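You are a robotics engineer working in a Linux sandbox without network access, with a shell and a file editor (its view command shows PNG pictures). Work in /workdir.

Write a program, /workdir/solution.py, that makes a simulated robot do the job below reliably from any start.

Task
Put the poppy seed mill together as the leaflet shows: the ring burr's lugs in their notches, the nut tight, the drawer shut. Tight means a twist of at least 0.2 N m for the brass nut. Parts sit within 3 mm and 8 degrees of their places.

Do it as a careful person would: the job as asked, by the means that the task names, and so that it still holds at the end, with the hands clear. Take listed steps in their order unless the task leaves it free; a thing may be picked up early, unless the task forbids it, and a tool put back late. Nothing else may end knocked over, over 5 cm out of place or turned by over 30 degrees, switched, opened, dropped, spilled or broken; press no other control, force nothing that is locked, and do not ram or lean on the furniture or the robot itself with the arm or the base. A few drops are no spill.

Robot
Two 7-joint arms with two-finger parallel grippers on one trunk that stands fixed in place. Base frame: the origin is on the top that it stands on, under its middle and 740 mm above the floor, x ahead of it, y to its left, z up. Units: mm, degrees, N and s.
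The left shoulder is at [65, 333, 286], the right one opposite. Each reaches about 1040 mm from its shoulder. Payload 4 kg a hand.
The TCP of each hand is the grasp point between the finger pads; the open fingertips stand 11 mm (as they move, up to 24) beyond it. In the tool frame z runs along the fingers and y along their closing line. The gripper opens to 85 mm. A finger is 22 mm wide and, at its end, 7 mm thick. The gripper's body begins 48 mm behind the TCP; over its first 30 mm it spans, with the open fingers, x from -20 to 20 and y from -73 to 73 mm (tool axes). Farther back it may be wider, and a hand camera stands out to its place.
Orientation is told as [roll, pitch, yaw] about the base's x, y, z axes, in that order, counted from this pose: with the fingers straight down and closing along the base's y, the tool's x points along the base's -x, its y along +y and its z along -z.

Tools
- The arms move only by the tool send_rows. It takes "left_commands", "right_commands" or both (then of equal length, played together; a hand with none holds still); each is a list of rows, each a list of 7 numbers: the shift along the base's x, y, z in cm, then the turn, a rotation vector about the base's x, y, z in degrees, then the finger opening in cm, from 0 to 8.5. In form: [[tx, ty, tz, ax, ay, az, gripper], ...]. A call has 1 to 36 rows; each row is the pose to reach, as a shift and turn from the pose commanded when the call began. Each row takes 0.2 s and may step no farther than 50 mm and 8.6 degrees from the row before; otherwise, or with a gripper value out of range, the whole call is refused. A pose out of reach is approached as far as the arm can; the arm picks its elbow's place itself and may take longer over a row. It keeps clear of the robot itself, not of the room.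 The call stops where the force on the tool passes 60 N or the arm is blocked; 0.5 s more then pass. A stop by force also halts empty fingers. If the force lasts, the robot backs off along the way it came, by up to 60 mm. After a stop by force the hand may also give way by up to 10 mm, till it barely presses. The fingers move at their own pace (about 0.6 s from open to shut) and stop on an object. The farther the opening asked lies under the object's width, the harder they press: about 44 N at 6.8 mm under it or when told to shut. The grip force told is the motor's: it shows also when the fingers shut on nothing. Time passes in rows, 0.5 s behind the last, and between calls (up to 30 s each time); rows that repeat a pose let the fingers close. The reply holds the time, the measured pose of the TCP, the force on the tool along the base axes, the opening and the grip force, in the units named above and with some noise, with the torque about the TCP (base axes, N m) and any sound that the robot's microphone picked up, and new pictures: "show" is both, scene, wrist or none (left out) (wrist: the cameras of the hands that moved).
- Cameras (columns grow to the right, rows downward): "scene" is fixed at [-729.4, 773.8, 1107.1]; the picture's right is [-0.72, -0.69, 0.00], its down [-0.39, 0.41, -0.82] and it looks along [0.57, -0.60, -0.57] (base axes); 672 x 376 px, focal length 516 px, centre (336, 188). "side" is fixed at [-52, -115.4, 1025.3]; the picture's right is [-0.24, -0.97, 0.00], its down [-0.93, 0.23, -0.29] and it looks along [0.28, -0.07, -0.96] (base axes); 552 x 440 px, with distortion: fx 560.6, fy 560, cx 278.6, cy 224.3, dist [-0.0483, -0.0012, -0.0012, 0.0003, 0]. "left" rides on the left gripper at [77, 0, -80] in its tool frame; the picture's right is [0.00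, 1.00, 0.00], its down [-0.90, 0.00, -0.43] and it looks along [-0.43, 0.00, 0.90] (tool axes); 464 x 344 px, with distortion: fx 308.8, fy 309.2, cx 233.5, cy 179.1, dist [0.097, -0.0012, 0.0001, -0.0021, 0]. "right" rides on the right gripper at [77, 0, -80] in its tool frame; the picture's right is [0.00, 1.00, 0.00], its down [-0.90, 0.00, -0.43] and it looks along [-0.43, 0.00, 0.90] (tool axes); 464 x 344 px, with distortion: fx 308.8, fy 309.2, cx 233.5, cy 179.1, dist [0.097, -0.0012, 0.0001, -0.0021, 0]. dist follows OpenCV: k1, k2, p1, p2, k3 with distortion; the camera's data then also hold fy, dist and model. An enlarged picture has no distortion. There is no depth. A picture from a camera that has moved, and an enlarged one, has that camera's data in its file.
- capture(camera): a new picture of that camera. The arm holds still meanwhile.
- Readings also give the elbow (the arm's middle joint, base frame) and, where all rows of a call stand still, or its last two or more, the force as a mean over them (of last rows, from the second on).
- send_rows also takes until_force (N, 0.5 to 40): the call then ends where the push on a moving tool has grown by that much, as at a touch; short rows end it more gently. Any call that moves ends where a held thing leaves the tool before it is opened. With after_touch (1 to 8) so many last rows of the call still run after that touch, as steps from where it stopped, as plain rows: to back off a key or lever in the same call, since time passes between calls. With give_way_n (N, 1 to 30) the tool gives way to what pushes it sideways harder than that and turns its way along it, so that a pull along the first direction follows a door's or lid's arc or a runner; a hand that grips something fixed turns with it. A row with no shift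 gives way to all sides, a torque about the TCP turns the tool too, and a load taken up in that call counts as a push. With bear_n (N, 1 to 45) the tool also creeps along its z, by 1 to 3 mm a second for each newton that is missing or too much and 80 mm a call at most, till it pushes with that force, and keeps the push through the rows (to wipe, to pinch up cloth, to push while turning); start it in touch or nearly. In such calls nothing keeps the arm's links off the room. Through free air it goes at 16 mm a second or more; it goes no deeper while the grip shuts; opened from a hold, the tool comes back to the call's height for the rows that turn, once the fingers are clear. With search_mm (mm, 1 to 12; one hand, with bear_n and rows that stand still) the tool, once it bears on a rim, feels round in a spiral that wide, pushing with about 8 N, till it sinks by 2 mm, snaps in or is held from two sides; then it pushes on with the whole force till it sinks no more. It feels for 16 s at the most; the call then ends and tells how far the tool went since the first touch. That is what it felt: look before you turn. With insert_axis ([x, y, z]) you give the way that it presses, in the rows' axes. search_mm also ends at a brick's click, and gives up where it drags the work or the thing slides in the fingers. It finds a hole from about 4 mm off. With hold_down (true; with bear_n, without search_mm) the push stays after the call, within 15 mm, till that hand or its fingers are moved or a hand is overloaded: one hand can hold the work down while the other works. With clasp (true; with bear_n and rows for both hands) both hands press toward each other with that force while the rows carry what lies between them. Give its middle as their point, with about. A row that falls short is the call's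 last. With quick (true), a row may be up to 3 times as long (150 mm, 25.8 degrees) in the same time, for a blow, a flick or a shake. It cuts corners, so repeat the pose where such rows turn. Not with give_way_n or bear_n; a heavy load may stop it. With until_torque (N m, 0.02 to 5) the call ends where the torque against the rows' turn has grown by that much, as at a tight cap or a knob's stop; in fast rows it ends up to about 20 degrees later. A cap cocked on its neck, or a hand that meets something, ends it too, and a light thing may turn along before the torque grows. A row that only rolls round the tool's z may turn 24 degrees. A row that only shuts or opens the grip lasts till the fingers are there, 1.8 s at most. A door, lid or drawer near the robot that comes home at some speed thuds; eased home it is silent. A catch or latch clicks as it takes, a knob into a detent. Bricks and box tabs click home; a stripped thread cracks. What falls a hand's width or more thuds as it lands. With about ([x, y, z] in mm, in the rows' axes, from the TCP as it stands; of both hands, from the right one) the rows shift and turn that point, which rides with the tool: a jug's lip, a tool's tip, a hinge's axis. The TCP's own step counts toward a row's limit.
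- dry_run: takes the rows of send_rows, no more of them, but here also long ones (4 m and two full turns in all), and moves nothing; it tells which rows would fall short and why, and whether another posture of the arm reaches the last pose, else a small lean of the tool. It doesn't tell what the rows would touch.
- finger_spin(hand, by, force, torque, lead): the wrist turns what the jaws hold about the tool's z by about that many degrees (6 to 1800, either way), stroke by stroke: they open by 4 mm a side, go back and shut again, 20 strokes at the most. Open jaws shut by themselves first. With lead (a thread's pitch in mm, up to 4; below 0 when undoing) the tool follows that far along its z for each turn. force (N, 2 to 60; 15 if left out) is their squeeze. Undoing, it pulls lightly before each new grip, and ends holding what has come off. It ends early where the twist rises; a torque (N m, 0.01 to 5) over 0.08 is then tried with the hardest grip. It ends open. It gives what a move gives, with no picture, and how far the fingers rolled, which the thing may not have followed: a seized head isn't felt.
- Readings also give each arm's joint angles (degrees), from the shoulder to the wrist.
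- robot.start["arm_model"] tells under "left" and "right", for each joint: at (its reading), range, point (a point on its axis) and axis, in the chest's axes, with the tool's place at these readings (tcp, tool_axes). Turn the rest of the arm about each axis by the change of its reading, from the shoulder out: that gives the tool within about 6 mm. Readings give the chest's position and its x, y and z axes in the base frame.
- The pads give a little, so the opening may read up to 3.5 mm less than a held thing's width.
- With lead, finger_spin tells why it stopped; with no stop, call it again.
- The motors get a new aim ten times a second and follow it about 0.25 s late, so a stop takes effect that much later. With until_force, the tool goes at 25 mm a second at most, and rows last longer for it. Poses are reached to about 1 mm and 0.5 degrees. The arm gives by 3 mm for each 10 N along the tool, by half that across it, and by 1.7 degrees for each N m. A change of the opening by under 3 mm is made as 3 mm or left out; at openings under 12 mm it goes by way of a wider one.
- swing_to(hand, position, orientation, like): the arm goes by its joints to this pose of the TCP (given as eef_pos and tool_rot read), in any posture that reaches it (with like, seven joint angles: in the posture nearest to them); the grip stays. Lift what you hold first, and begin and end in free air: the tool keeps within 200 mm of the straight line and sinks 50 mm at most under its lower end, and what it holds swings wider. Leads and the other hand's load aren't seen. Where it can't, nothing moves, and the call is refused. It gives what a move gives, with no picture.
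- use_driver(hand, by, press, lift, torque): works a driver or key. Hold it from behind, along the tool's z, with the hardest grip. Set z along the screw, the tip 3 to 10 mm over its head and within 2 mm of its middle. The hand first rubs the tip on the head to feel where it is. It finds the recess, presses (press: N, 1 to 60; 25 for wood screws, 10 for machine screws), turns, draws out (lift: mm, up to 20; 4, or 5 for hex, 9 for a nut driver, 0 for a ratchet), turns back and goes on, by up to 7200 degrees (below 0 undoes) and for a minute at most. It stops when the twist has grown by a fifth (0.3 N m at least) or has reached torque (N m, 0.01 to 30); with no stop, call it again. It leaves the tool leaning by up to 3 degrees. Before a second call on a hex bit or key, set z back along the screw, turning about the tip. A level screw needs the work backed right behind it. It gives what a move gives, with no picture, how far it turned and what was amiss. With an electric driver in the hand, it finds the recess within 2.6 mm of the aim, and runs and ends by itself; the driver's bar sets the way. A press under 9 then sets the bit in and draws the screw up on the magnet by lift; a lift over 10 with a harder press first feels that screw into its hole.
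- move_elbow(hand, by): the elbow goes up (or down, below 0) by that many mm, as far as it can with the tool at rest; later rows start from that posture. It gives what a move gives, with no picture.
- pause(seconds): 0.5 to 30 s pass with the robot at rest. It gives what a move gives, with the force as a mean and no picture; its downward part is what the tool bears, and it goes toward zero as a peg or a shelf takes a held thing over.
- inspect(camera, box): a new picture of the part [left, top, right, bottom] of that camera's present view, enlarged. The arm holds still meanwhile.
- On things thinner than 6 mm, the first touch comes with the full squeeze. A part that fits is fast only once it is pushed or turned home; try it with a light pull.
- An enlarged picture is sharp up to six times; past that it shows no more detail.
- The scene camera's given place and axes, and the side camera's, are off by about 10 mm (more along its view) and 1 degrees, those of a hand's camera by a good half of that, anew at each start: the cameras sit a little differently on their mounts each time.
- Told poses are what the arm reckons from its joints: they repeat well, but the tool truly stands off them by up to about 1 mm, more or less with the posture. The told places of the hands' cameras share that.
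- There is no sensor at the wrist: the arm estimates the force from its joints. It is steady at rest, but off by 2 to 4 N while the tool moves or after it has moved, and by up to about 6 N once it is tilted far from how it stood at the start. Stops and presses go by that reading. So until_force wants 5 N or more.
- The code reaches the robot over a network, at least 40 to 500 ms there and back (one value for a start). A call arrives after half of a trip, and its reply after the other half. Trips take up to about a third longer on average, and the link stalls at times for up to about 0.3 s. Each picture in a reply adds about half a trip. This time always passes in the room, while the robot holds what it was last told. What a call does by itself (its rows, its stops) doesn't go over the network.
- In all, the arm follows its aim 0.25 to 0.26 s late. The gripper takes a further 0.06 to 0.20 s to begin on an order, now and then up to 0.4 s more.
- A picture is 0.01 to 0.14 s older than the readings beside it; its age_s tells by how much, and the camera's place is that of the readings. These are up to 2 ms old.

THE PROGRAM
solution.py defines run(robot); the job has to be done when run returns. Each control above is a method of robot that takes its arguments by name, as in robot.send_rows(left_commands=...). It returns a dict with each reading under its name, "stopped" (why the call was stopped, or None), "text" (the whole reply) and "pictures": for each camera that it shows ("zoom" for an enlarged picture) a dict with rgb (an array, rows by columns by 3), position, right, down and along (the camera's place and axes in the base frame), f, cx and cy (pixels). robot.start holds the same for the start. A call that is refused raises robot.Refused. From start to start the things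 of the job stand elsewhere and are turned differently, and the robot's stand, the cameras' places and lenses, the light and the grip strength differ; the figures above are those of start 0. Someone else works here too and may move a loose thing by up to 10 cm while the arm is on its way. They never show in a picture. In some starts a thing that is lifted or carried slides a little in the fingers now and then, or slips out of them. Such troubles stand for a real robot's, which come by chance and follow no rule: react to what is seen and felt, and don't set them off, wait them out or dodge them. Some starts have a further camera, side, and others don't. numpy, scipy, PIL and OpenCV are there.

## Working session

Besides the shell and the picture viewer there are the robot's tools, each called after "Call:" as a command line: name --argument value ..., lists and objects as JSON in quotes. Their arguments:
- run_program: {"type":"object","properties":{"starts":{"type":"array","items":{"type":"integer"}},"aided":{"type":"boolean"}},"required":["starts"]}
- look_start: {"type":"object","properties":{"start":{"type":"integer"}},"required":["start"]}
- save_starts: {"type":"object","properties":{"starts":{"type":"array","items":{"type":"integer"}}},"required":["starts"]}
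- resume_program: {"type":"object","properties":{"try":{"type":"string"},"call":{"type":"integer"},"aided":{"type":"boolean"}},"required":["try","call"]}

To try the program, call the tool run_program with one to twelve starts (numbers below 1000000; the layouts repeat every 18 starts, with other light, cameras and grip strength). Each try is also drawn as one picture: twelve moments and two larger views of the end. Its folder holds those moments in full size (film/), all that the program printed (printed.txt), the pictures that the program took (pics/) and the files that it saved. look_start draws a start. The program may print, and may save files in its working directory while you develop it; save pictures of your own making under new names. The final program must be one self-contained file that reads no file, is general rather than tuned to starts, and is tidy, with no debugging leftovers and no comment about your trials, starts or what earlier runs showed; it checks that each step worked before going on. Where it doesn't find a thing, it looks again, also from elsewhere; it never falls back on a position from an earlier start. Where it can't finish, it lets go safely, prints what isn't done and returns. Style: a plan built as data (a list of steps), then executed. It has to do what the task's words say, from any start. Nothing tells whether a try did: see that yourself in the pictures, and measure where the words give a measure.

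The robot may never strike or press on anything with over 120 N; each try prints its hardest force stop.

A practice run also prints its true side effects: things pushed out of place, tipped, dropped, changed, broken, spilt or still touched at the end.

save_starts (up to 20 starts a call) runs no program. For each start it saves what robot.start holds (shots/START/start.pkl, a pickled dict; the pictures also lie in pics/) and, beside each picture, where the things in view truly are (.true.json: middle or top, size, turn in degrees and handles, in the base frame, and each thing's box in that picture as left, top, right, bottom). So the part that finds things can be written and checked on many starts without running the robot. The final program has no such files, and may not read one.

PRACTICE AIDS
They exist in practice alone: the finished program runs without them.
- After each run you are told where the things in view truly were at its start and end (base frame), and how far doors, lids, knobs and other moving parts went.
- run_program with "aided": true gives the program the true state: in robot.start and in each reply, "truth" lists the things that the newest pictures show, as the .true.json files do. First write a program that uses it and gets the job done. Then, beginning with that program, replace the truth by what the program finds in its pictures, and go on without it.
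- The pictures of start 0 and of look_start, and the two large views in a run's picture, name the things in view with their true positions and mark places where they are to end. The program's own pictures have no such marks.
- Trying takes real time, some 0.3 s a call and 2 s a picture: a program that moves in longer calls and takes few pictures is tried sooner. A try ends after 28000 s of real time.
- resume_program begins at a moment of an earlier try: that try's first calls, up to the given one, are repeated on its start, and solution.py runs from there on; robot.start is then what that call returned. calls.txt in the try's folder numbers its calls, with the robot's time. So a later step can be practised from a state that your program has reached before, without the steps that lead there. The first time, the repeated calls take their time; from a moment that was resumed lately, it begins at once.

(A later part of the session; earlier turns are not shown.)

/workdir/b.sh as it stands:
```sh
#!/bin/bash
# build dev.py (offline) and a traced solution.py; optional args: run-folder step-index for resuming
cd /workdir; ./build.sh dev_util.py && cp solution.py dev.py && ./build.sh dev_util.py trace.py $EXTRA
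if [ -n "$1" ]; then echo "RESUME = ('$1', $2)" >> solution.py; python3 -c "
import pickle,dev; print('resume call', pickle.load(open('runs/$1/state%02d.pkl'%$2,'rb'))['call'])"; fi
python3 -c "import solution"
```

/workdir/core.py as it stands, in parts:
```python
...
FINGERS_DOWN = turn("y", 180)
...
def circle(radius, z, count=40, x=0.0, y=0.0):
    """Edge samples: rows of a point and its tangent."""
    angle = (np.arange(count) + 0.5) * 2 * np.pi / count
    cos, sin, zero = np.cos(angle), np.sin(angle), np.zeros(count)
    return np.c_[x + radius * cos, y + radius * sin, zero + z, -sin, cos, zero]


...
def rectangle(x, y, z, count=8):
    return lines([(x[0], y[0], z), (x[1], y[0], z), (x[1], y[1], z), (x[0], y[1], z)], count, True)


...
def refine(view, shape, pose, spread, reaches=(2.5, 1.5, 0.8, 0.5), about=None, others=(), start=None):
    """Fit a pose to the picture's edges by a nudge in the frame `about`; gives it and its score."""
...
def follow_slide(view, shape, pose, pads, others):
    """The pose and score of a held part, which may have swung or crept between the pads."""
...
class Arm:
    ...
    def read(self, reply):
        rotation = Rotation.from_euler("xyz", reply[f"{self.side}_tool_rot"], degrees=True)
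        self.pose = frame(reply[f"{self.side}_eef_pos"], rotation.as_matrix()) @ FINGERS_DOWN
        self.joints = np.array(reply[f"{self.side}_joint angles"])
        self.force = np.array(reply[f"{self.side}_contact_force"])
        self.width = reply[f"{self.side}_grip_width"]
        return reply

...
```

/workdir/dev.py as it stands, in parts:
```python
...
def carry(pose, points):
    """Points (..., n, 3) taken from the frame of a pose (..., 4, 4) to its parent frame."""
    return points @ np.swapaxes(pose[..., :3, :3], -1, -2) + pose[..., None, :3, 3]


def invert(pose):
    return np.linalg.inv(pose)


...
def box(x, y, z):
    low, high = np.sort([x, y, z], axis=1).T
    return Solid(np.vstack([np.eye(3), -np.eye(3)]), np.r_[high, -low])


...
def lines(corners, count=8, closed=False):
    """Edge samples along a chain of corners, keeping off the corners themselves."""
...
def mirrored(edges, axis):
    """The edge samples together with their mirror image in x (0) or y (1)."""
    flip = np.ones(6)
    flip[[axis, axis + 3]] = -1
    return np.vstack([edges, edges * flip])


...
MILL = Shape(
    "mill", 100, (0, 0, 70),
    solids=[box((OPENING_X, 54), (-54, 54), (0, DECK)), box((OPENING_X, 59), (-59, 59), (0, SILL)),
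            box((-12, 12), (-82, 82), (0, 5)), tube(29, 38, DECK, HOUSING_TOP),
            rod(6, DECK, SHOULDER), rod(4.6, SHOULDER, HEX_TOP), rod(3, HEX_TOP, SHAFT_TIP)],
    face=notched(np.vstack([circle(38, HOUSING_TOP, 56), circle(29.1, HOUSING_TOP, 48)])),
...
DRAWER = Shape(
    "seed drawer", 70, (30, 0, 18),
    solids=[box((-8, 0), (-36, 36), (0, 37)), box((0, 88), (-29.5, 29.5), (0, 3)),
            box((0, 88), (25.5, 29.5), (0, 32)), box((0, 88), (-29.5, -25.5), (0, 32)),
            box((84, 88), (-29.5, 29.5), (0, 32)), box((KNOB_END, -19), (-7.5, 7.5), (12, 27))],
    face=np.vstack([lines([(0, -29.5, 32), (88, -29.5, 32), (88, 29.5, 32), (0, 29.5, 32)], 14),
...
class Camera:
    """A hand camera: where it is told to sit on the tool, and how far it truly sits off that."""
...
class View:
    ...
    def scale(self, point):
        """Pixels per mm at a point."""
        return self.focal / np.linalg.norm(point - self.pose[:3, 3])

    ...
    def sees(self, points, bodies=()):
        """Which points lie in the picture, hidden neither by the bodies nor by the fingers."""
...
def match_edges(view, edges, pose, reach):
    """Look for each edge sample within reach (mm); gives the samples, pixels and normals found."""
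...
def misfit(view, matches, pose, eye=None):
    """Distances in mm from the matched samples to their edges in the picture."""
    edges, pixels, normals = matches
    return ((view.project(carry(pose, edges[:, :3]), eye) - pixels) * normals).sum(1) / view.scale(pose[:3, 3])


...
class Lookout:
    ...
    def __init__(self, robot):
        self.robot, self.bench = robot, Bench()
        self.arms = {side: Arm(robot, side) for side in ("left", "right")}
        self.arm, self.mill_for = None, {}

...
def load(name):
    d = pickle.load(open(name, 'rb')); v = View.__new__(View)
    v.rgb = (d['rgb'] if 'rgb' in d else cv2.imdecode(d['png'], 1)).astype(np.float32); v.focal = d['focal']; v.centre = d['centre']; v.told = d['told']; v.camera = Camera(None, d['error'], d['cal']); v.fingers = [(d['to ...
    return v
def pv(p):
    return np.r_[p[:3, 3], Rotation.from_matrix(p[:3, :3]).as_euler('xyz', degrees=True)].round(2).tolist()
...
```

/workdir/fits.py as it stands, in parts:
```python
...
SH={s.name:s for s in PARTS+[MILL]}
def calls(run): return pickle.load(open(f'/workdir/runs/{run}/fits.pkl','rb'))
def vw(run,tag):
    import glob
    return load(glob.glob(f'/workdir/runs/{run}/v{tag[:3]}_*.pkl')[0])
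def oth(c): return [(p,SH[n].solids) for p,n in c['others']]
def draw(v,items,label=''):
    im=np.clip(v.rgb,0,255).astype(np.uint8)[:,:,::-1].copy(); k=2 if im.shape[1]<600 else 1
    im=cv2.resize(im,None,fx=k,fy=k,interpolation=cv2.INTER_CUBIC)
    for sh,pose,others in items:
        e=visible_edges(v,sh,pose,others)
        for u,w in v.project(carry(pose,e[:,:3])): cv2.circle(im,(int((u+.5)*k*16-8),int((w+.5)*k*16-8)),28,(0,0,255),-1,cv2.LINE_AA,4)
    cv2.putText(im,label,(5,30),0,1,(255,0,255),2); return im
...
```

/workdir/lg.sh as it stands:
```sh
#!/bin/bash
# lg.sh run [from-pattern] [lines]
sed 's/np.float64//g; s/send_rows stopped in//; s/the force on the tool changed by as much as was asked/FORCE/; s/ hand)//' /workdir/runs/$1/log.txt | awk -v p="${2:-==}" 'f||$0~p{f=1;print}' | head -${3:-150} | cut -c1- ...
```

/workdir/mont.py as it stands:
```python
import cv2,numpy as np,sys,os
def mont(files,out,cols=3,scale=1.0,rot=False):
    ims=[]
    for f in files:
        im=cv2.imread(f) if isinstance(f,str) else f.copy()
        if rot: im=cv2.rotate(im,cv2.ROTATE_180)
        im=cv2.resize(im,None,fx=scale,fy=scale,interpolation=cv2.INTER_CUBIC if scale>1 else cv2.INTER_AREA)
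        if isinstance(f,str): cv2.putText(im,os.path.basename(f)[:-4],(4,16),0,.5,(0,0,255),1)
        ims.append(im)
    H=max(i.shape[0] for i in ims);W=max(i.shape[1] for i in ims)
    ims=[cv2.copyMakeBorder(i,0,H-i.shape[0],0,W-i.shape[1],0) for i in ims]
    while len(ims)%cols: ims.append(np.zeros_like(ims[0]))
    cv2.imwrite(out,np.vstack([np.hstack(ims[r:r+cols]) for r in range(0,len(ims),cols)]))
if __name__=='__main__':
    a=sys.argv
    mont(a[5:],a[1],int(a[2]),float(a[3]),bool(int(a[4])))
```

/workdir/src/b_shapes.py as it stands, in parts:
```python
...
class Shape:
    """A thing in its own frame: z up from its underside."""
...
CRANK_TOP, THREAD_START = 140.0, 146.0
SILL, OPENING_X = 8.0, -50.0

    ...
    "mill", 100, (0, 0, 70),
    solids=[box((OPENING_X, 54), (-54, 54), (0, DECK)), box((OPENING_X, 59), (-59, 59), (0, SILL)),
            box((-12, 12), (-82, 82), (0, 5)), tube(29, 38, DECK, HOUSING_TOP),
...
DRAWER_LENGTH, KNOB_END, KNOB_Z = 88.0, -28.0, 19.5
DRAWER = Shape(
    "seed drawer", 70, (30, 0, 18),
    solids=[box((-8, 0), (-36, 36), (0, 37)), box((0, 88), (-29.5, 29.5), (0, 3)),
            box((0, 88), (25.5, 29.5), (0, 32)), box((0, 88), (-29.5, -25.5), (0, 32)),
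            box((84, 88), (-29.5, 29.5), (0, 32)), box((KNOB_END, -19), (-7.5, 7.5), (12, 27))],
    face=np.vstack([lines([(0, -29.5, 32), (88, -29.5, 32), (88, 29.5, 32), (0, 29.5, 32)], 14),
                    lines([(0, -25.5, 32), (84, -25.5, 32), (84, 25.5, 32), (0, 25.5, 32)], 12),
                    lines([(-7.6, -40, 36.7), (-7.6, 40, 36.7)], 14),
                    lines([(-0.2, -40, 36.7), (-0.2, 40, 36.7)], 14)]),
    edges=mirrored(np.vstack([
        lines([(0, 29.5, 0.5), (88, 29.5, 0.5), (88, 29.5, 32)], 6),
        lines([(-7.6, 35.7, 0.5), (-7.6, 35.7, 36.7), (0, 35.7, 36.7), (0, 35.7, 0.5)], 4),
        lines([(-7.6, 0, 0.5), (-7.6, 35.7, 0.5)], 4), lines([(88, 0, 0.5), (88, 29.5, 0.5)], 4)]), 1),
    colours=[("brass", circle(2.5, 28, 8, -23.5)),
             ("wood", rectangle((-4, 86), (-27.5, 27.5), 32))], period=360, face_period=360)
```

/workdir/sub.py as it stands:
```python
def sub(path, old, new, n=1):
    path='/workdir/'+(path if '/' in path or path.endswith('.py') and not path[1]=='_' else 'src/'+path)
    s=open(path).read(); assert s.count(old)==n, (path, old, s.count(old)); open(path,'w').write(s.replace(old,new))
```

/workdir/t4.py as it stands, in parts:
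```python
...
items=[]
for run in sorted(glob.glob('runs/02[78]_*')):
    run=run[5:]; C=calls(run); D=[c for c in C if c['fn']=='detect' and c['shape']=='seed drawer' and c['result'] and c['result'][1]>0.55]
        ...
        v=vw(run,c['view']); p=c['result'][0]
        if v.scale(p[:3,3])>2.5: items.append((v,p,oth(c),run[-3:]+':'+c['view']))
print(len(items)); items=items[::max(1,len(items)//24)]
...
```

View /workdir/v/a.png

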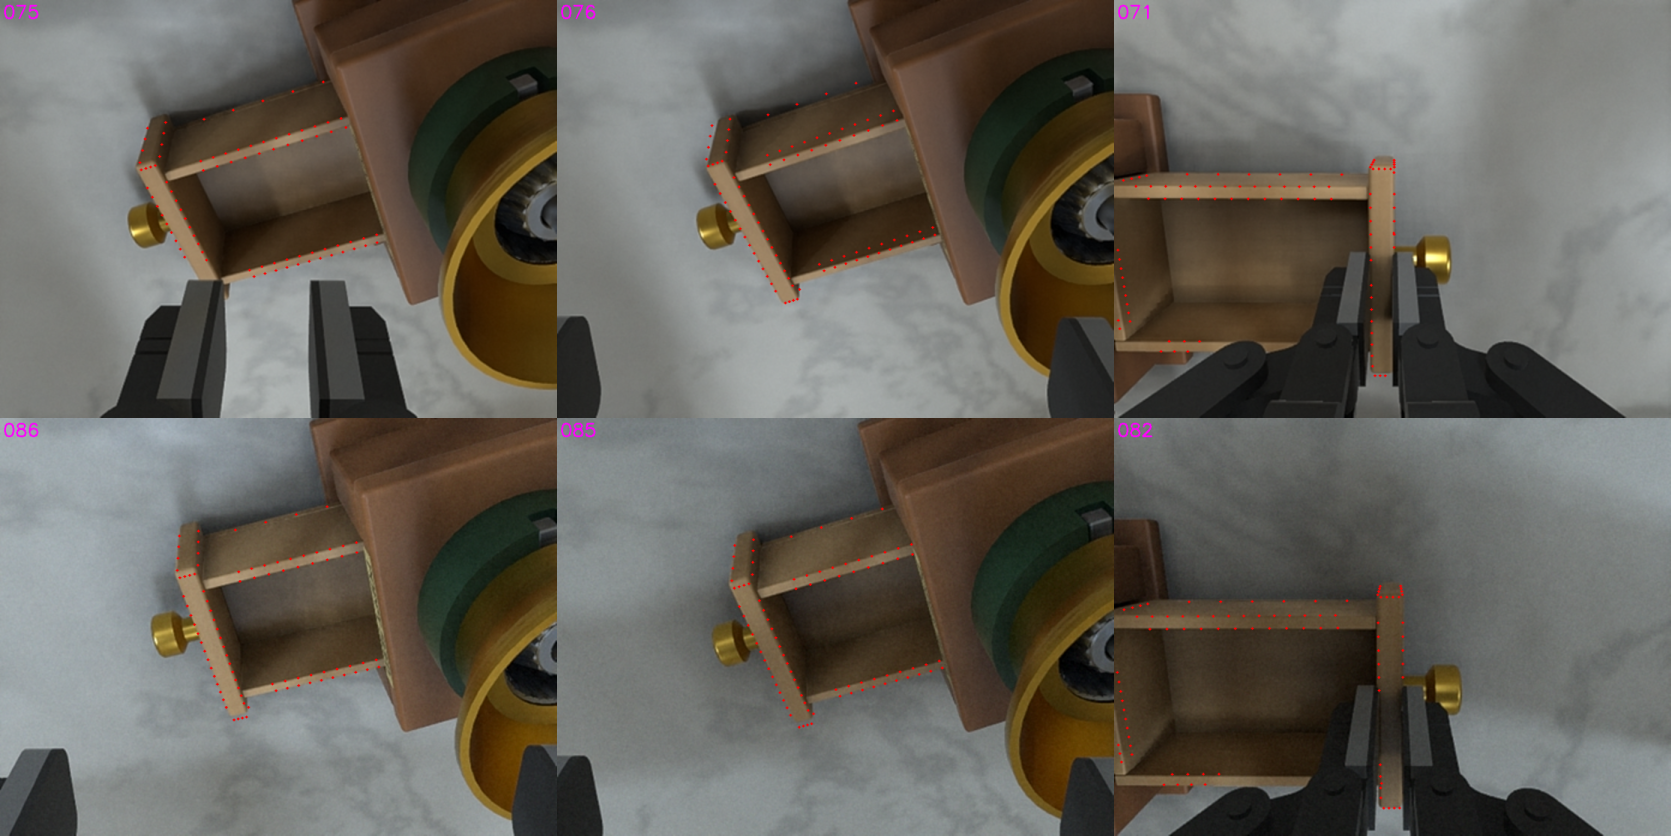

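```bash
cd /workdir; sed -i 's/>2.5: items/>1.35: items/' t4.py; python3 t4.py
```

```text
64
{'ho': 29.26, 'hi': 25.3, 'H': 33.76, 'L': 88.41, 'Li': 84.64, 'ph': 36.12, 'pw': 35.84, 'pf': -7.87, 'pb': 0.08, 'zb': 1.85, 'fl': 3.87} 0.174
{'ho': 29.09, 'hi': 25.18, 'H': 34.51, 'L': 88.33, 'Li': 84.47, 'ph': 36.34, 'pw': 35.82, 'pf': -7.89, 'pb': 0.09, 'zb': 1.6, 'fl': 4.26} 0.142
{'ho': 29.06, 'hi': 25.15, 'H': 34.68, 'L': 88.22, 'Li': 84.35, 'ph': 36.42, 'pw': 35.82, 'pf': -7.88, 'pb': 0.08, 'zb': 1.16, 'fl': 4.43} 0.136
{'ho': 29.04, 'hi': 25.13, 'H': 34.82, 'L': 88.14, 'Li': 84.27, 'ph': 36.53, 'pw': 35.82, 'pf': -7.87, 'pb': 0.07, 'zb': 0.95, 'fl': 4.61} 0.132
```

View /workdir/v/a.png

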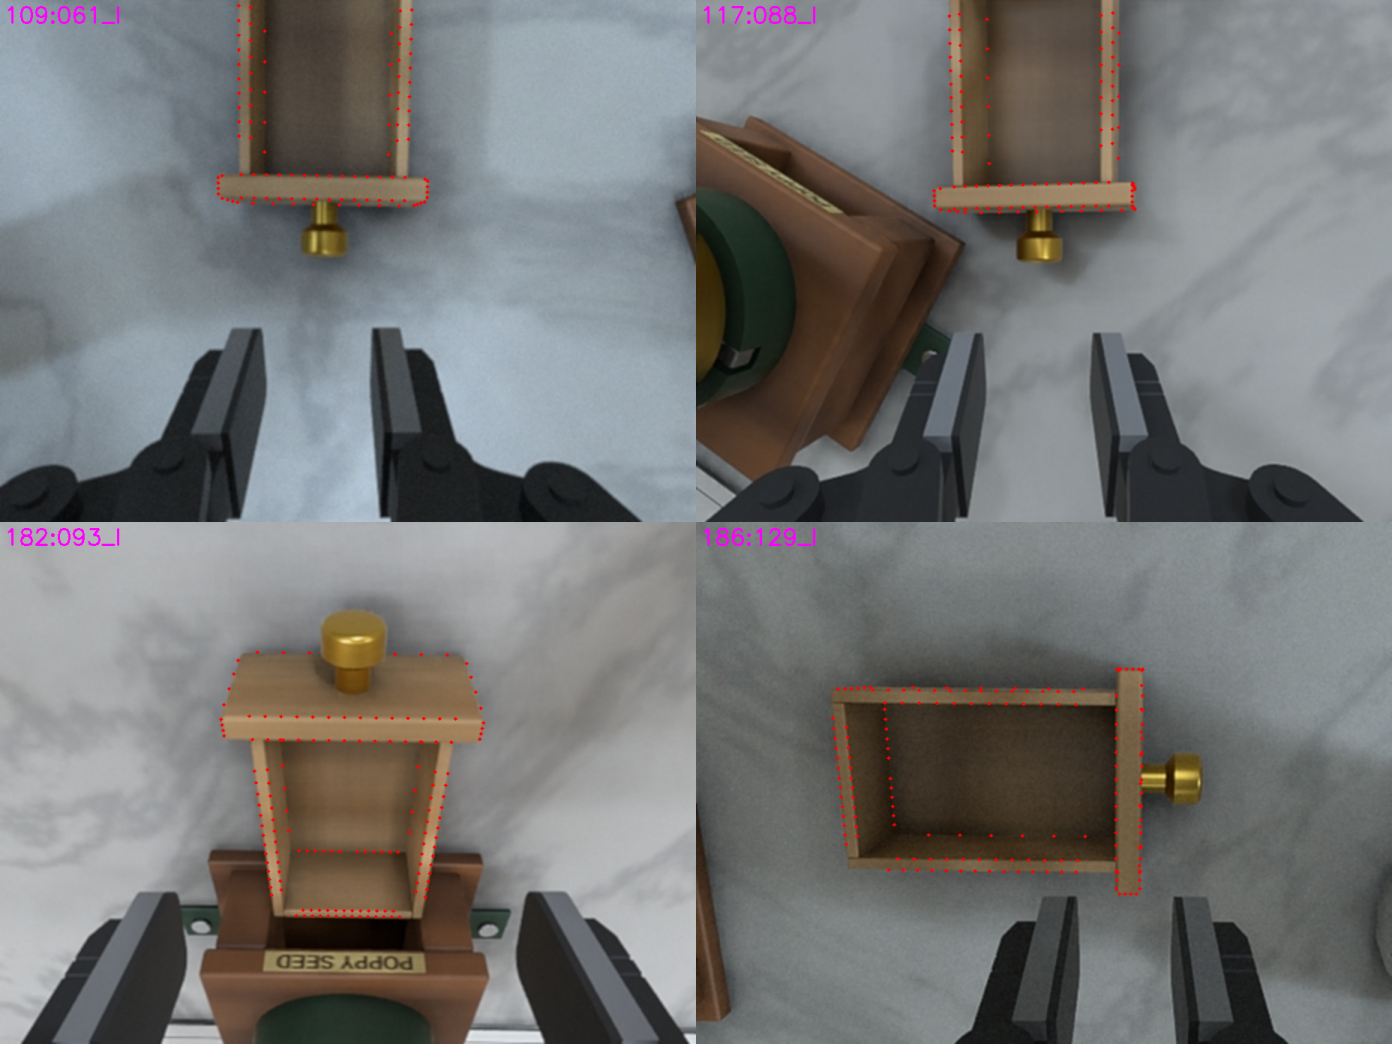

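```bash
cd /workdir; cat > t5.py <<'E'
from fits import *
import dev, glob, os
from scipy.optimize import least_squares
from dataclasses import replace
items=[]
for run in sorted(glob.glob('runs/02[78]_*')):
    if not os.path.exists(run+'/state06.pkl'): continue
    st=pickle.load(open(run+'/state05.pkl','rb')); 
    for f in sorted(glob.glob(run+'/v0[01]*.pkl')):
        v=load(f); side='left' if f[-5]=='l' else 'right'
        if side not in st['mill_for'] or pickle.load(open(f,'rb'))['call']>st['call']: continue
        v.camera=Camera(None,st['cams'][side][0],True); m=st['mill_for'][side]
        e=(invert(m)@v.pose)[:3,3]
        if v.rgb.shape[1]<600 and e[0]<-110 and v.scale(m[:3,3])>1.1: items.append((v,m,[],run[-3:]+f[-9:-4],e))
items.sort(key=lambda i:(i[4][0]+50)/i[4][2]); items=items[:24]
print(len(items),[i[4].round().tolist() for i in items[:24:4]])
names='hw zc zs xf xs xw ow bw'.split(); x0=np.array([30.5,46,8,-50,-50,-50,50,58.])
def edges(x):
    hw,zc,zs,xf,xs,xw,ow,bw=x
    return np.vstack([lines([(xf,-35,zc),(xf,35,zc)],12),lines([(xs,-55,zs),(xs,55,zs)],14),lines([(xs,-55,0.5),(xs,55,0.5)],14),lines([(xf,-55,57),(xf,55,57)],14),
      mirrored(np.vstack([lines([(xw,hw,zs),(xw,hw,zc)],10),lines([(xw,hw,zs),(xw+25,hw,zs)],5),lines([(xw,ow,zs),(xw,ow,zc)],8),lines([(xs,bw,zs),(xs+40,bw,zs)],6)]),1)])
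x=x0
for reach in (2.2,1.6,1.0,0.7):
    M=[]
    for i,(v,p,o,*_) in enumerate(items):
        e=edges(x); e=np.c_[e,np.arange(len(e))]
        S=[box((-50,54),(-54,54),(46.5,58)),box((-49,50),(31.5,49),(8,47)),box((-49,50),(-31.5,-49),(8,47))]
        e=e[v.sees(carry(p,e[:,:3]),[(p,S)])]
        ee,px,nn=match_edges(v,e[:,:6],p,reach); idx=[int(e[np.abs(e[:,:6]-r).sum(1).argmin(),6]) for r in ee]
        M.append((idx,px,nn))
    def res(x):
        E=edges(x); return np.concatenate([misfit(items[i][0],(E[m[0]],m[1],m[2]),items[i][1]) for i,m in enumerate(M)])
    r=least_squares(res,x,loss='cauchy',f_scale=reach/4); x=r.x
    print(dict(zip(names,x.round(2).tolist())),np.median(np.abs(r.fun)).round(3))
S=replace(MILL,face=edges(x),edges=DRAWER.edges[:0],solids=S,flanks=[])
mont([draw(items[i][0],[(S,items[i][1],[])],items[i][3]) for i in (0,5)],'v/a.png',2,0.85)
E
python3 t5.py
```

```text
24 [[-157.0, -13.0, 221.0], [-139.0, -13.0, 235.0], [-122.0, 135.0, 216.0], [-119.0, 66.0, 228.0], [-171.0, -15.0, 411.0], [-167.0, -17.0, 410.0]]
{'hw': 30.16, 'zc': 47.14, 'zs': 9.08, 'xf': -50.47, 'xs': -50.01, 'xw': -49.51, 'ow': 49.91, 'bw': 59.4} 0.272
{'hw': 30.15, 'zc': 47.25, 'zs': 8.79, 'xf': -50.52, 'xs': -49.96, 'xw': -49.48, 'ow': 49.91, 'bw': 59.7} 0.254
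{'hw': 30.16, 'zc': 47.28, 'zs': 8.72, 'xf': -50.54, 'xs': -49.94, 'xw': -49.46, 'ow': 49.91, 'bw': 59.72} 0.254
{'hw': 30.16, 'zc': 47.28, 'zs': 8.73, 'xf': -50.54, 'xs': -49.93, 'xw': -49.45, 'ow': 49.92, 'bw': 59.71} 0.257
```

View /workdir/v/a.png

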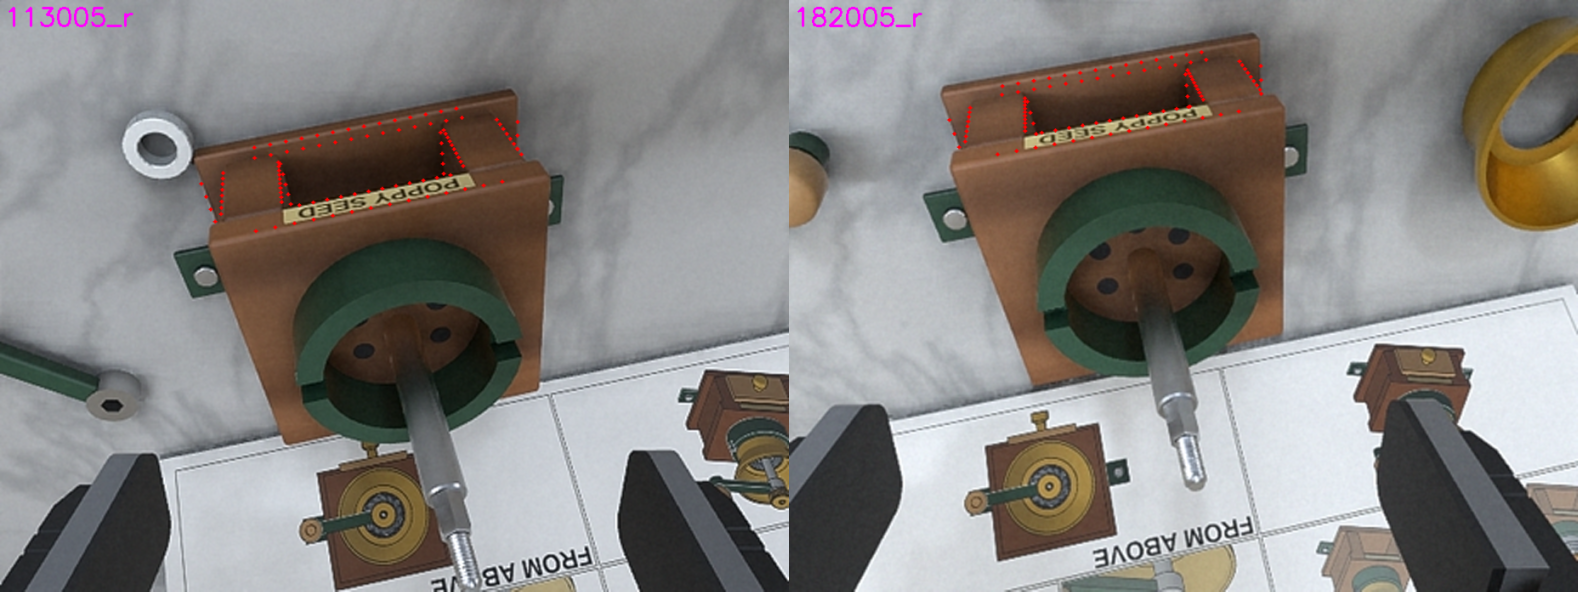

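```bash
cd /workdir; cat > e1.py <<'E'
from sub import sub
import re
s=open('src/b_shapes.py').read(); i=s.index('DRAWER = Shape(')
s=s[:i]+'''DRAWER = Shape(
    "seed drawer", 70, (30, 0, 18),
    solids=[box((-8, 0), (-36, 36), (0, 37)), box((0, 88), (-29, 29), (0, 4)),
            box((0, 88), (25, 29), (0, 35)), box((0, 88), (-29, -25), (0, 35)),
            box((84, 88), (-29, 29), (0, 35)), box((KNOB_END, -19), (-7.5, 7.5), (12, 27))],
    face=np.vstack([lines([(0, -29, 34.9), (88.1, -29, 34.9), (88.1, 29, 34.9), (0, 29, 34.9)], 14),
                    lines([(0, -25.1, 34.9), (84.2, -25.1, 34.9), (84.2, 25.1, 34.9), (0, 25.1, 34.9)], 12),
                    lines([(-7.9, -40, 36.6), (-7.9, 40, 36.6)], 14),
                    lines([(0, -40, 36.6), (0, 40, 36.6)], 14)]),
    edges=mirrored(np.vstack([
        lines([(0, 29, 0.6), (88, 29, 0.6), (88, 29, 35)], 6),
        lines([(-7.9, 35.8, 0.6), (-7.9, 35.8, 36.6), (0, 35.8, 36.6), (0, 35.8, 0.6)], 4),
        lines([(-7.9, 0, 0.6), (-7.9, 35.8, 0.6)], 4), lines([(88, 0, 0.6), (88, 29, 0.6)], 4)]), 1),
    colours=[("brass", circle(2.5, 28, 8, -23.5)),
             ("wood", rectangle((-4, 86), (-27, 27), 35))], period=360, face_period=360)

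'''
open('src/b_shapes.py','w').write(s)
sub('b_shapes.py','box((OPENING_X, 59), (-59, 59), (0, SILL))','box((LEDGE_X, 60), (-60, 60), (0, SILL))')
sub('b_shapes.py','SILL, OPENING_X = 8.0, -50.0','SILL, OPENING_X, LEDGE_X = 8.0, -50.0, -54.0')
E
python3 e1.py; ./b.sh; cat > t1.py <<'E'
from fits import *
import glob
for run in sorted(glob.glob('runs/028*')):
    run=run[5:]; C=calls(run); last=None; n=0
    for c in C:
        if c['fn']!='follow_slide' or c['shape']!='seed drawer': continue
        t=int(c['view'][:3]); v=vw(run,c['view']); pose,pads=c['args']
        inhand=invert(v.fingers[0][0])@pose
        if (last is None or not np.allclose(inhand,last,atol=1e-3)) and n<2 and abs(inhand[2,3])<200:
            v0=vw(run,'%03d'%(t-1)); T=v0.fingers[0][0]@invert(v.fingers[0][0]); n+=1
            p0,s0=refine(v0,DRAWER,T@pose,[2,2,.2,0,0,3],others=oth(c))
            r=follow_slide(v,DRAWER,invert(T)@p0,pads,oth(c))
            rel=invert(v.fingers[0][0]@FINGERS_DOWN)@r[0]; rel0=invert(v0.fingers[0][0]@FINGERS_DOWN)@p0
            print(run[-3:],t,'table',np.round(pv(rel0),1).tolist(),round(s0,2),'air',np.round(pv(rel),1).tolist(),round(r[1],2),'old',round(c['result'][1],2))
        last=inhand
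E
python3 t1.py
```

```text
180 88 table [8.4, -3.4, -51.8, 24.5, -0.1, -90.1] 0.94 air [8.4, -4.7, -51.8, 24.5, -0.2, -90.1] 0.94 old 0.8
182 71 table [-29.8, -0.3, -29.2, 0.0, 11.8, -0.2] 0.43 air [-26.5, -0.2, -34.5, 0.1, 1.0, -0.1] 0.49 old 0.49
182 80 table [-29.3, 0.1, -29.0, -0.4, 12.0, 0.1] 0.92 air [-29.2, 0.3, -29.0, -0.4, 12.0, 0.2] 0.91 old 0.73
183 83 table [-31.5, 0.3, -29.5, 0.1, 11.9, 0.2] 0.73 air [-31.2, 0.5, -29.5, 0.1, 11.9, 0.2] 0.75 old 0.56
183 95 table [-31.6, -0.3, -29.7, 0.5, 11.8, 1.2] 0.64 air [-31.4, -0.2, -29.7, 0.6, 11.8, 1.1] 0.61 old 0.69
186 81 table [3.3, -4.2, -53.8, 12.1, 0.0, -90.2] 0.83 air [4.2, -4.2, -53.8, 12.1, -0.0, -90.2] 0.87 old 0.74
186 87 table [9.2, -4.1, -51.7, 24.9, -0.0, -89.7] 0.78 air [9.6, -4.1, -51.7, 24.9, 0.1, -89.8] 0.85 old 0.71
191 91 table [-7.6, -4.0, -52.9, -24.9, -0.0, -90.5] 0.71 air [-7.8, -4.2, -52.9, -24.9, -0.0, -90.5] 0.15 old 0.33
191 95 table [-6.4, -4.7, -52.7, -24.7, -0.4, -90.0] 0.7 air [-6.4, -4.8, -52.7, -24.7, -0.4, -89.9] 0.67 old 0.57
193 80 table [-1.5, -4.0, -54.9, -0.0, 0.0, -89.7] 0.91 air [-0.2, -4.3, -55.0, 2.9, -0.2, -90.1] 0.65 old 0.85
193 88 table [-31.1, 0.0, -29.3, 0.4, 11.6, 0.7] 0.81 air [-30.7, -0.3, -29.3, 0.3, 11.6, 1.0] 0.76 old 0.76
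194 86 table [30.3, 0.2, -29.6, -0.1, 12.0, 179.9] 0.57 air [30.7, -0.0, -29.6, -0.1, 12.0, 179.9] 0.54 old 0.68
197 70 table [3.8, -4.2, -53.3, 12.1, 0.2, -90.0] 0.88 air [3.8, -3.6, -53.3, 12.1, 0.2, -90.1] 0.91 old 0.79
197 78 table [2.7, -3.6, -54.3, 12.1, -0.2, -89.3] 0.87 air [2.5, -3.6, -54.3, 12.1, -0.2, -89.3] 0.82 old 0.74
```

```bash
cd /workdir; cat > t6.py <<'E'
from fits import *
ims=[]
for a in sys.argv[1:]:
    run,t=a.split(':'); run='028_start'+run
    c=[c for c in calls(run) if c['fn']=='follow_slide' and c['view'][:3]==t][0]; v=vw(run,t); pose,pads=c['args']; sh=SH[c['shape']]
    r=follow_slide(v,sh,pose,pads,oth(c))
    ims.append(draw(v,[(sh,r[0],oth(c))],a+' %.2f'%r[1]))
mont(ims,'v/a.png',3,0.56)
E
python3 t6.py 182:071 182:080 183:083 194:086 191:091 193:080
```

```text
(no output)
```

View /workdir/v/a.png

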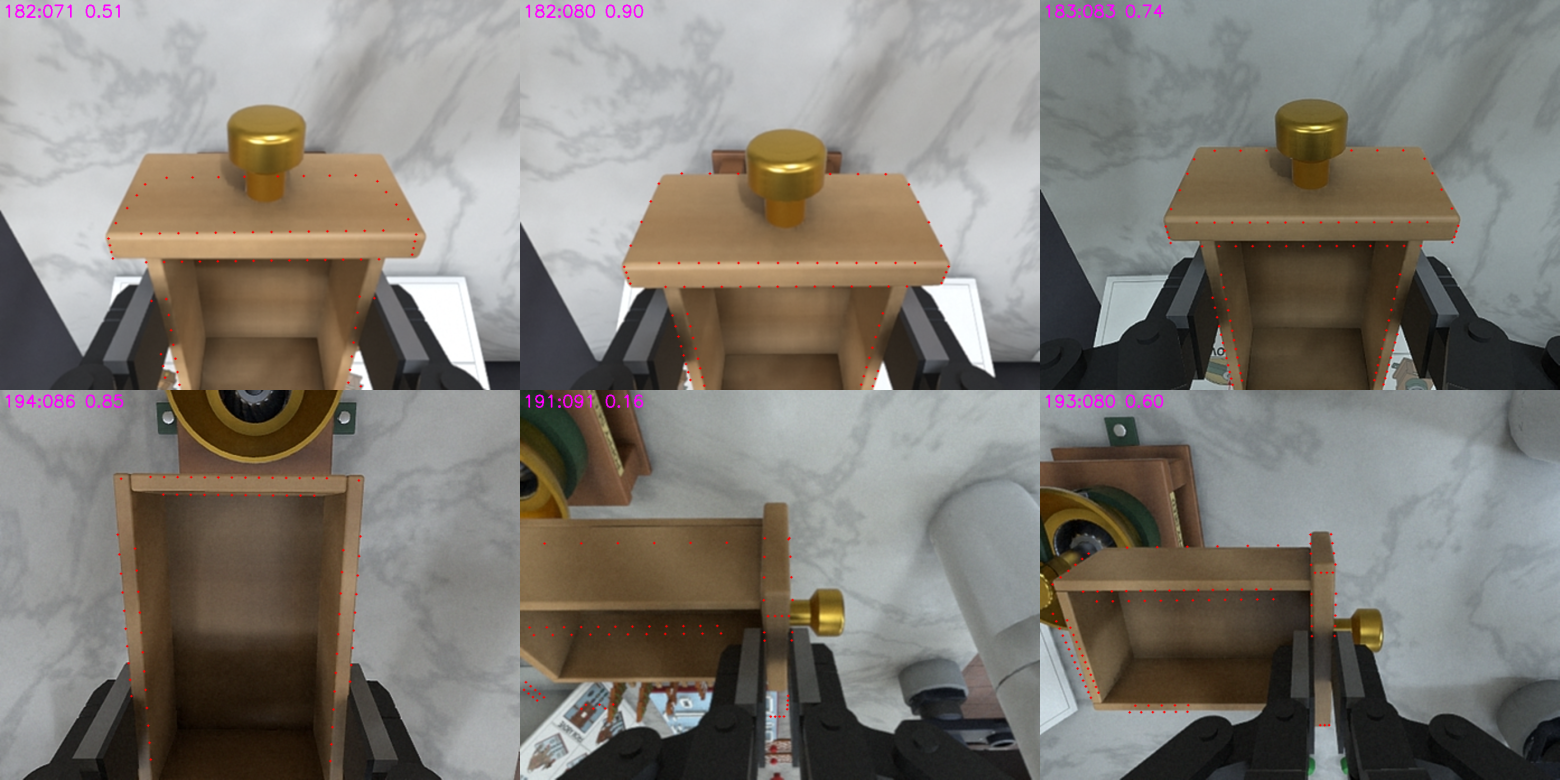

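```bash
cd /workdir; ./lg.sh 028_start184 "set the funnel" 16 | cut -c1-150; for r in runs/02[78]_*; do grep -B3 "^!!.*\(left the tool\|slipped\)" $r/log.txt | grep -v "^  detect\|^  mill" | cut -c1-125 | sed "s/^/${r: -3} /; s/send_rows stopped in//; s/the held thing left.*/LEFT/" | awk '/taken|feel|!!/' | awk '/!!/{print p; print $1,$2,$3,$4,$(NF-5),$(NF-4),$(NF-3),$(NF-2),$(NF-1),$NF} {p=substr($0,1,100)}'; done
```

```text
== #143 t365 set the funnel on the ring burr cpu 56
take #143 t365 brass funnel left cost 0.1 lean 29
  detect 033_l seed drawer None
  detect 033_l brass funnel ([315.4, 22.0, -0.1, 0.0], (0.9))
  detect 034_l brass funnel ([315.4, 21.8, -0.1, 0.0], (0.91))
  taken #156 t395 w 4.8 32.5 in hand [1.0, 0.3, -0.6, -0.4, -0.2, 0.1]
  slide 036_l brass funnel [-0.1, -0.3, 0.0, 0.1, 0.0, -0.0] 0.31 w 4.5
!! #160 t402 set the funnel on the ring burr: the brass funnel has slid in the fingers
    #162 swing_to heard: thud | stopped (left: the held thing left the tool; the commanded pose is now the measured one
  mill 037_l [-0.1, -0.0, -0.1, 0.0, 0.0, 0.0]
  along 037_l brass funnel [-1.0, 0.4, 79.6, 1.1, 1.5, 0.0] 0.0
  detect 038_l brass funnel None
  detect 039_l brass funnel None
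  detect 040_l brass funnel None
  detect 041_l brass funnel None
  detect 042_l brass funnel None

114 !! #99 t258 burr slipped out of the fingers
114 !! #99 t258 put the cone burr on the shaft: the cone burr slipped out of the fingers
114 !! #453 t974 drawer slipped out of the fingers
117   taken #291 t562 w 26.9 28.3 in hand [-0.2, -0.3, 0.1, 0.1, 0.0, -0.0]
117 !! #292 t564 in row 7 (left hand): LEFT
117   taken #313 t600 w 26.0 29.4 in hand [0.5, 0.0, 0.4, 0.3, -0.2, -0.0]
117 !! #314 t602 in row 5 (left hand): LEFT
117   taken #487 t953 w 17.6 28.7 in hand [-0.2, -0.1, -0.6, 0.0, -0.2, 0.5]
117 !! #488 t954 in row 5 (left hand): LEFT
180   taken #370 t1036 w 8.2 39.9 in hand [0.3, -2.0, 0.3, -0.1, 0.3, -0.2]
180 !! #371 t1038 in row 5 (right hand): LEFT
182   taken #340 t947 w 58.0 0.1 in hand [-1.6, -0.6, 0.0, 0.0, 0.5, 0.0]
182 !! #341 t948 in row 1 (left hand): LEFT
182   taken #423 t1151 w 58.8 41.4 in hand [0.4, -0.0, -0.5, -0.1, -0.3, -0.8]
182 !! #424 t1152 in row 5 (left hand): LEFT
182   taken #507 t1332 w 58.0 41.6 in hand [0.1, 0.2, 0.4, 0.4, 0.3, -0.8]
182 !! #511 t1346 drawer slipped out of the fingers
183   taken #516 t1229 w 58.1 28.1 in hand [-1.2, -0.0, -0.4, -0.1, 0.3, -2.0]
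183 !! #517 t1231 in row 5 (left hand): LEFT

187 !! #181 t425 burr slipped out of the fingers
187   taken #381 t749 w 22.4 23.8 in hand [0.1, -0.5, 0.6, -0.2, -0.1, -0.2]
187 !! #382 t750 (left hand): the held thing lef

191 !! #100 t251 burr slipped out of the fingers
191   taken #156 t344 w 57.0 31.6 in hand [0.4, -0.6, -0.2, -0.4, -0.2, -0.6]
191 !! #157 t346 5 (right hand): the held th
191   taken #372 t974 w 57.9 31.8 in hand [-0.5, -0.3, -0.2, -0.0, -0.1, 0.6]
191 !! #374 t982 was stopped: stopped (left hand): LEFT
191   feel #604 t1331 left [23.8, 0.0, 0.1] part [-137.9, -1.3, 10.8, -0.1, 0.1, -0.2] F [0.5, 0.5, 
191 !! #605 t1332 drawer slipped out of the fingers
193   taken #120 t302 w 57.1 37.7 in hand [-0.3, 1.2, -0.2, 0.2, -0.2, -0.3]
193 !! #121 t303 4 (right hand): the held th
193 !! #121 t303 set the ring burr's lugs in their notches: the right arm was stopped: stopped in ro
193 !! #274 t587 nut slipped out of the fingers
194   taken #94 t249 w 38.0 31.5 in hand [0.5, -0.2, 0.2, 0.0, 0.4, 0.1]
194 !! #95 t250 in row 7 (right hand): LEFT
194   taken #254 t541 w 26.5 30.9 in hand [1.1, 0.0, 0.8, 0.2, 0.0, -0.2]
194 !! #255 t543 in row 5 (left hand): LEFT
194   taken #276 t590 w 26.0 31.2 in hand [-0.4, -0.2, -0.5, 0.2, 0.0, -0.3]
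194 !! #277 t592 in row 8 (left hand): LEFT
```

```bash
cd /workdir; for a in "187 burr.slipped" "191 cone.burr.slipped" "193 nut.slipped" "182 drawer.slipped"; do set -- $a; grep -B5 "^!!.*$2" runs/028_start$1/log.txt | cut -c1-165; echo; done; grep -c thud runs/028*/log.txt | tr '\n' ' '; grep -h "thud" runs/02[78]*/log.txt | cut -c1-100; python3 fits.py 028_start184 3 0.56 035 036 028_start187:$(grep -A6 "#382 t750" runs/028_start187/log.txt | grep -m1 detect | awk '{print substr($2,1,3)}')
```

```text
  detect 036_l crank None
  detect 036_l brass nut None
  detect 036_l ring burr ([280.3, -130.2, 0.0, 3.2], np.float64(0.79))
  detect 037_l ring burr ([280.5, -130.4, 0.0, 3.5], np.float64(0.78))
    #181 send_rows stopped in row 6 (left hand): the held thing left the tool; the commanded pose is now the measured one
!! #181 t425 set the ring burr's lugs in their notches: the ring burr slipped out of the fingers

  detect 021_r crank None
  detect 021_r cone burr ([343.8, -355.8, -0.0, 0.0], np.float64(0.82))
  detect 021_r brass nut None
  detect 022_r cone burr ([343.6, -355.8, 0.0, 0.0], np.float64(0.86))
    #100 send_rows stopped in row 6 (right hand): the held thing left the tool; the commanded pose is now the measured one
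!! #100 t251 put the cone burr on the shaft: the cone burr slipped out of the fingers

take #260 t556 brass nut right cost 0.5 lean 0
  detect 057_r seed drawer None
  detect 057_r brass nut ([485.0, -379.4, -0.0, 0.0], np.float64(0.92))
  detect 058_r brass nut ([485.2, -379.5, 0.0, 0.0], np.float64(0.9))
    #274 send_rows stopped in row 5 (right hand): the held thing left the tool; the commanded pose is now the measured one
!! #274 t587 put the nut on the thread: the brass nut slipped out of the fingers

  detect 103_l seed drawer ([192.4, -25.3, 0.0, 0.4], np.float64(0.68))
  detect 104_l seed drawer ([188.8, -25.3, 0.0, 0.4], np.float64(0.89))
  taken #507 t1332 w 58.0 41.6 in hand [0.1, 0.2, 0.4, 0.4, 0.3, -0.8]
  slide 106_l seed drawer [-0.0, -0.2, 0.0, 0.1, -5.8, -0.4] 0.62 w 58.0
    #511 send_rows stopped in row 33 (left hand): the held thing left the tool; the commanded pose is now the measured one
!! #511 t1346 push the drawer shut: the seed drawer slipped out of the fingers

runs/028_start180/log.txt:0 runs/028_start182/log.txt:0 runs/028_start183/log.txt:0 runs/028_start184/log.txt:1 runs/028_start186/log.txt:0 runs/028_start187/log.txt:0 runs/028_start191/log.txt:1 runs/028_start193/log.txt:0 runs/028_start194/log.txt:2 runs/028_start197/log.txt:0     #292 send_rows heard: thud | stopped in row 7 (left hand): the held thing left the tool; the com
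    #162 swing_to heard: thud | stopped (left hand): the held thing left the tool; the commanded pos
    #374 swing_to heard: thud | stopped (left hand): the held thing left the tool; the commanded pos
    #95 send_rows heard: thud | stopped in row 7 (right hand): the held thing left the tool; the com
    #277 send_rows heard: thud | stopped in row 8 (left hand): the held thing left the tool; the com
```

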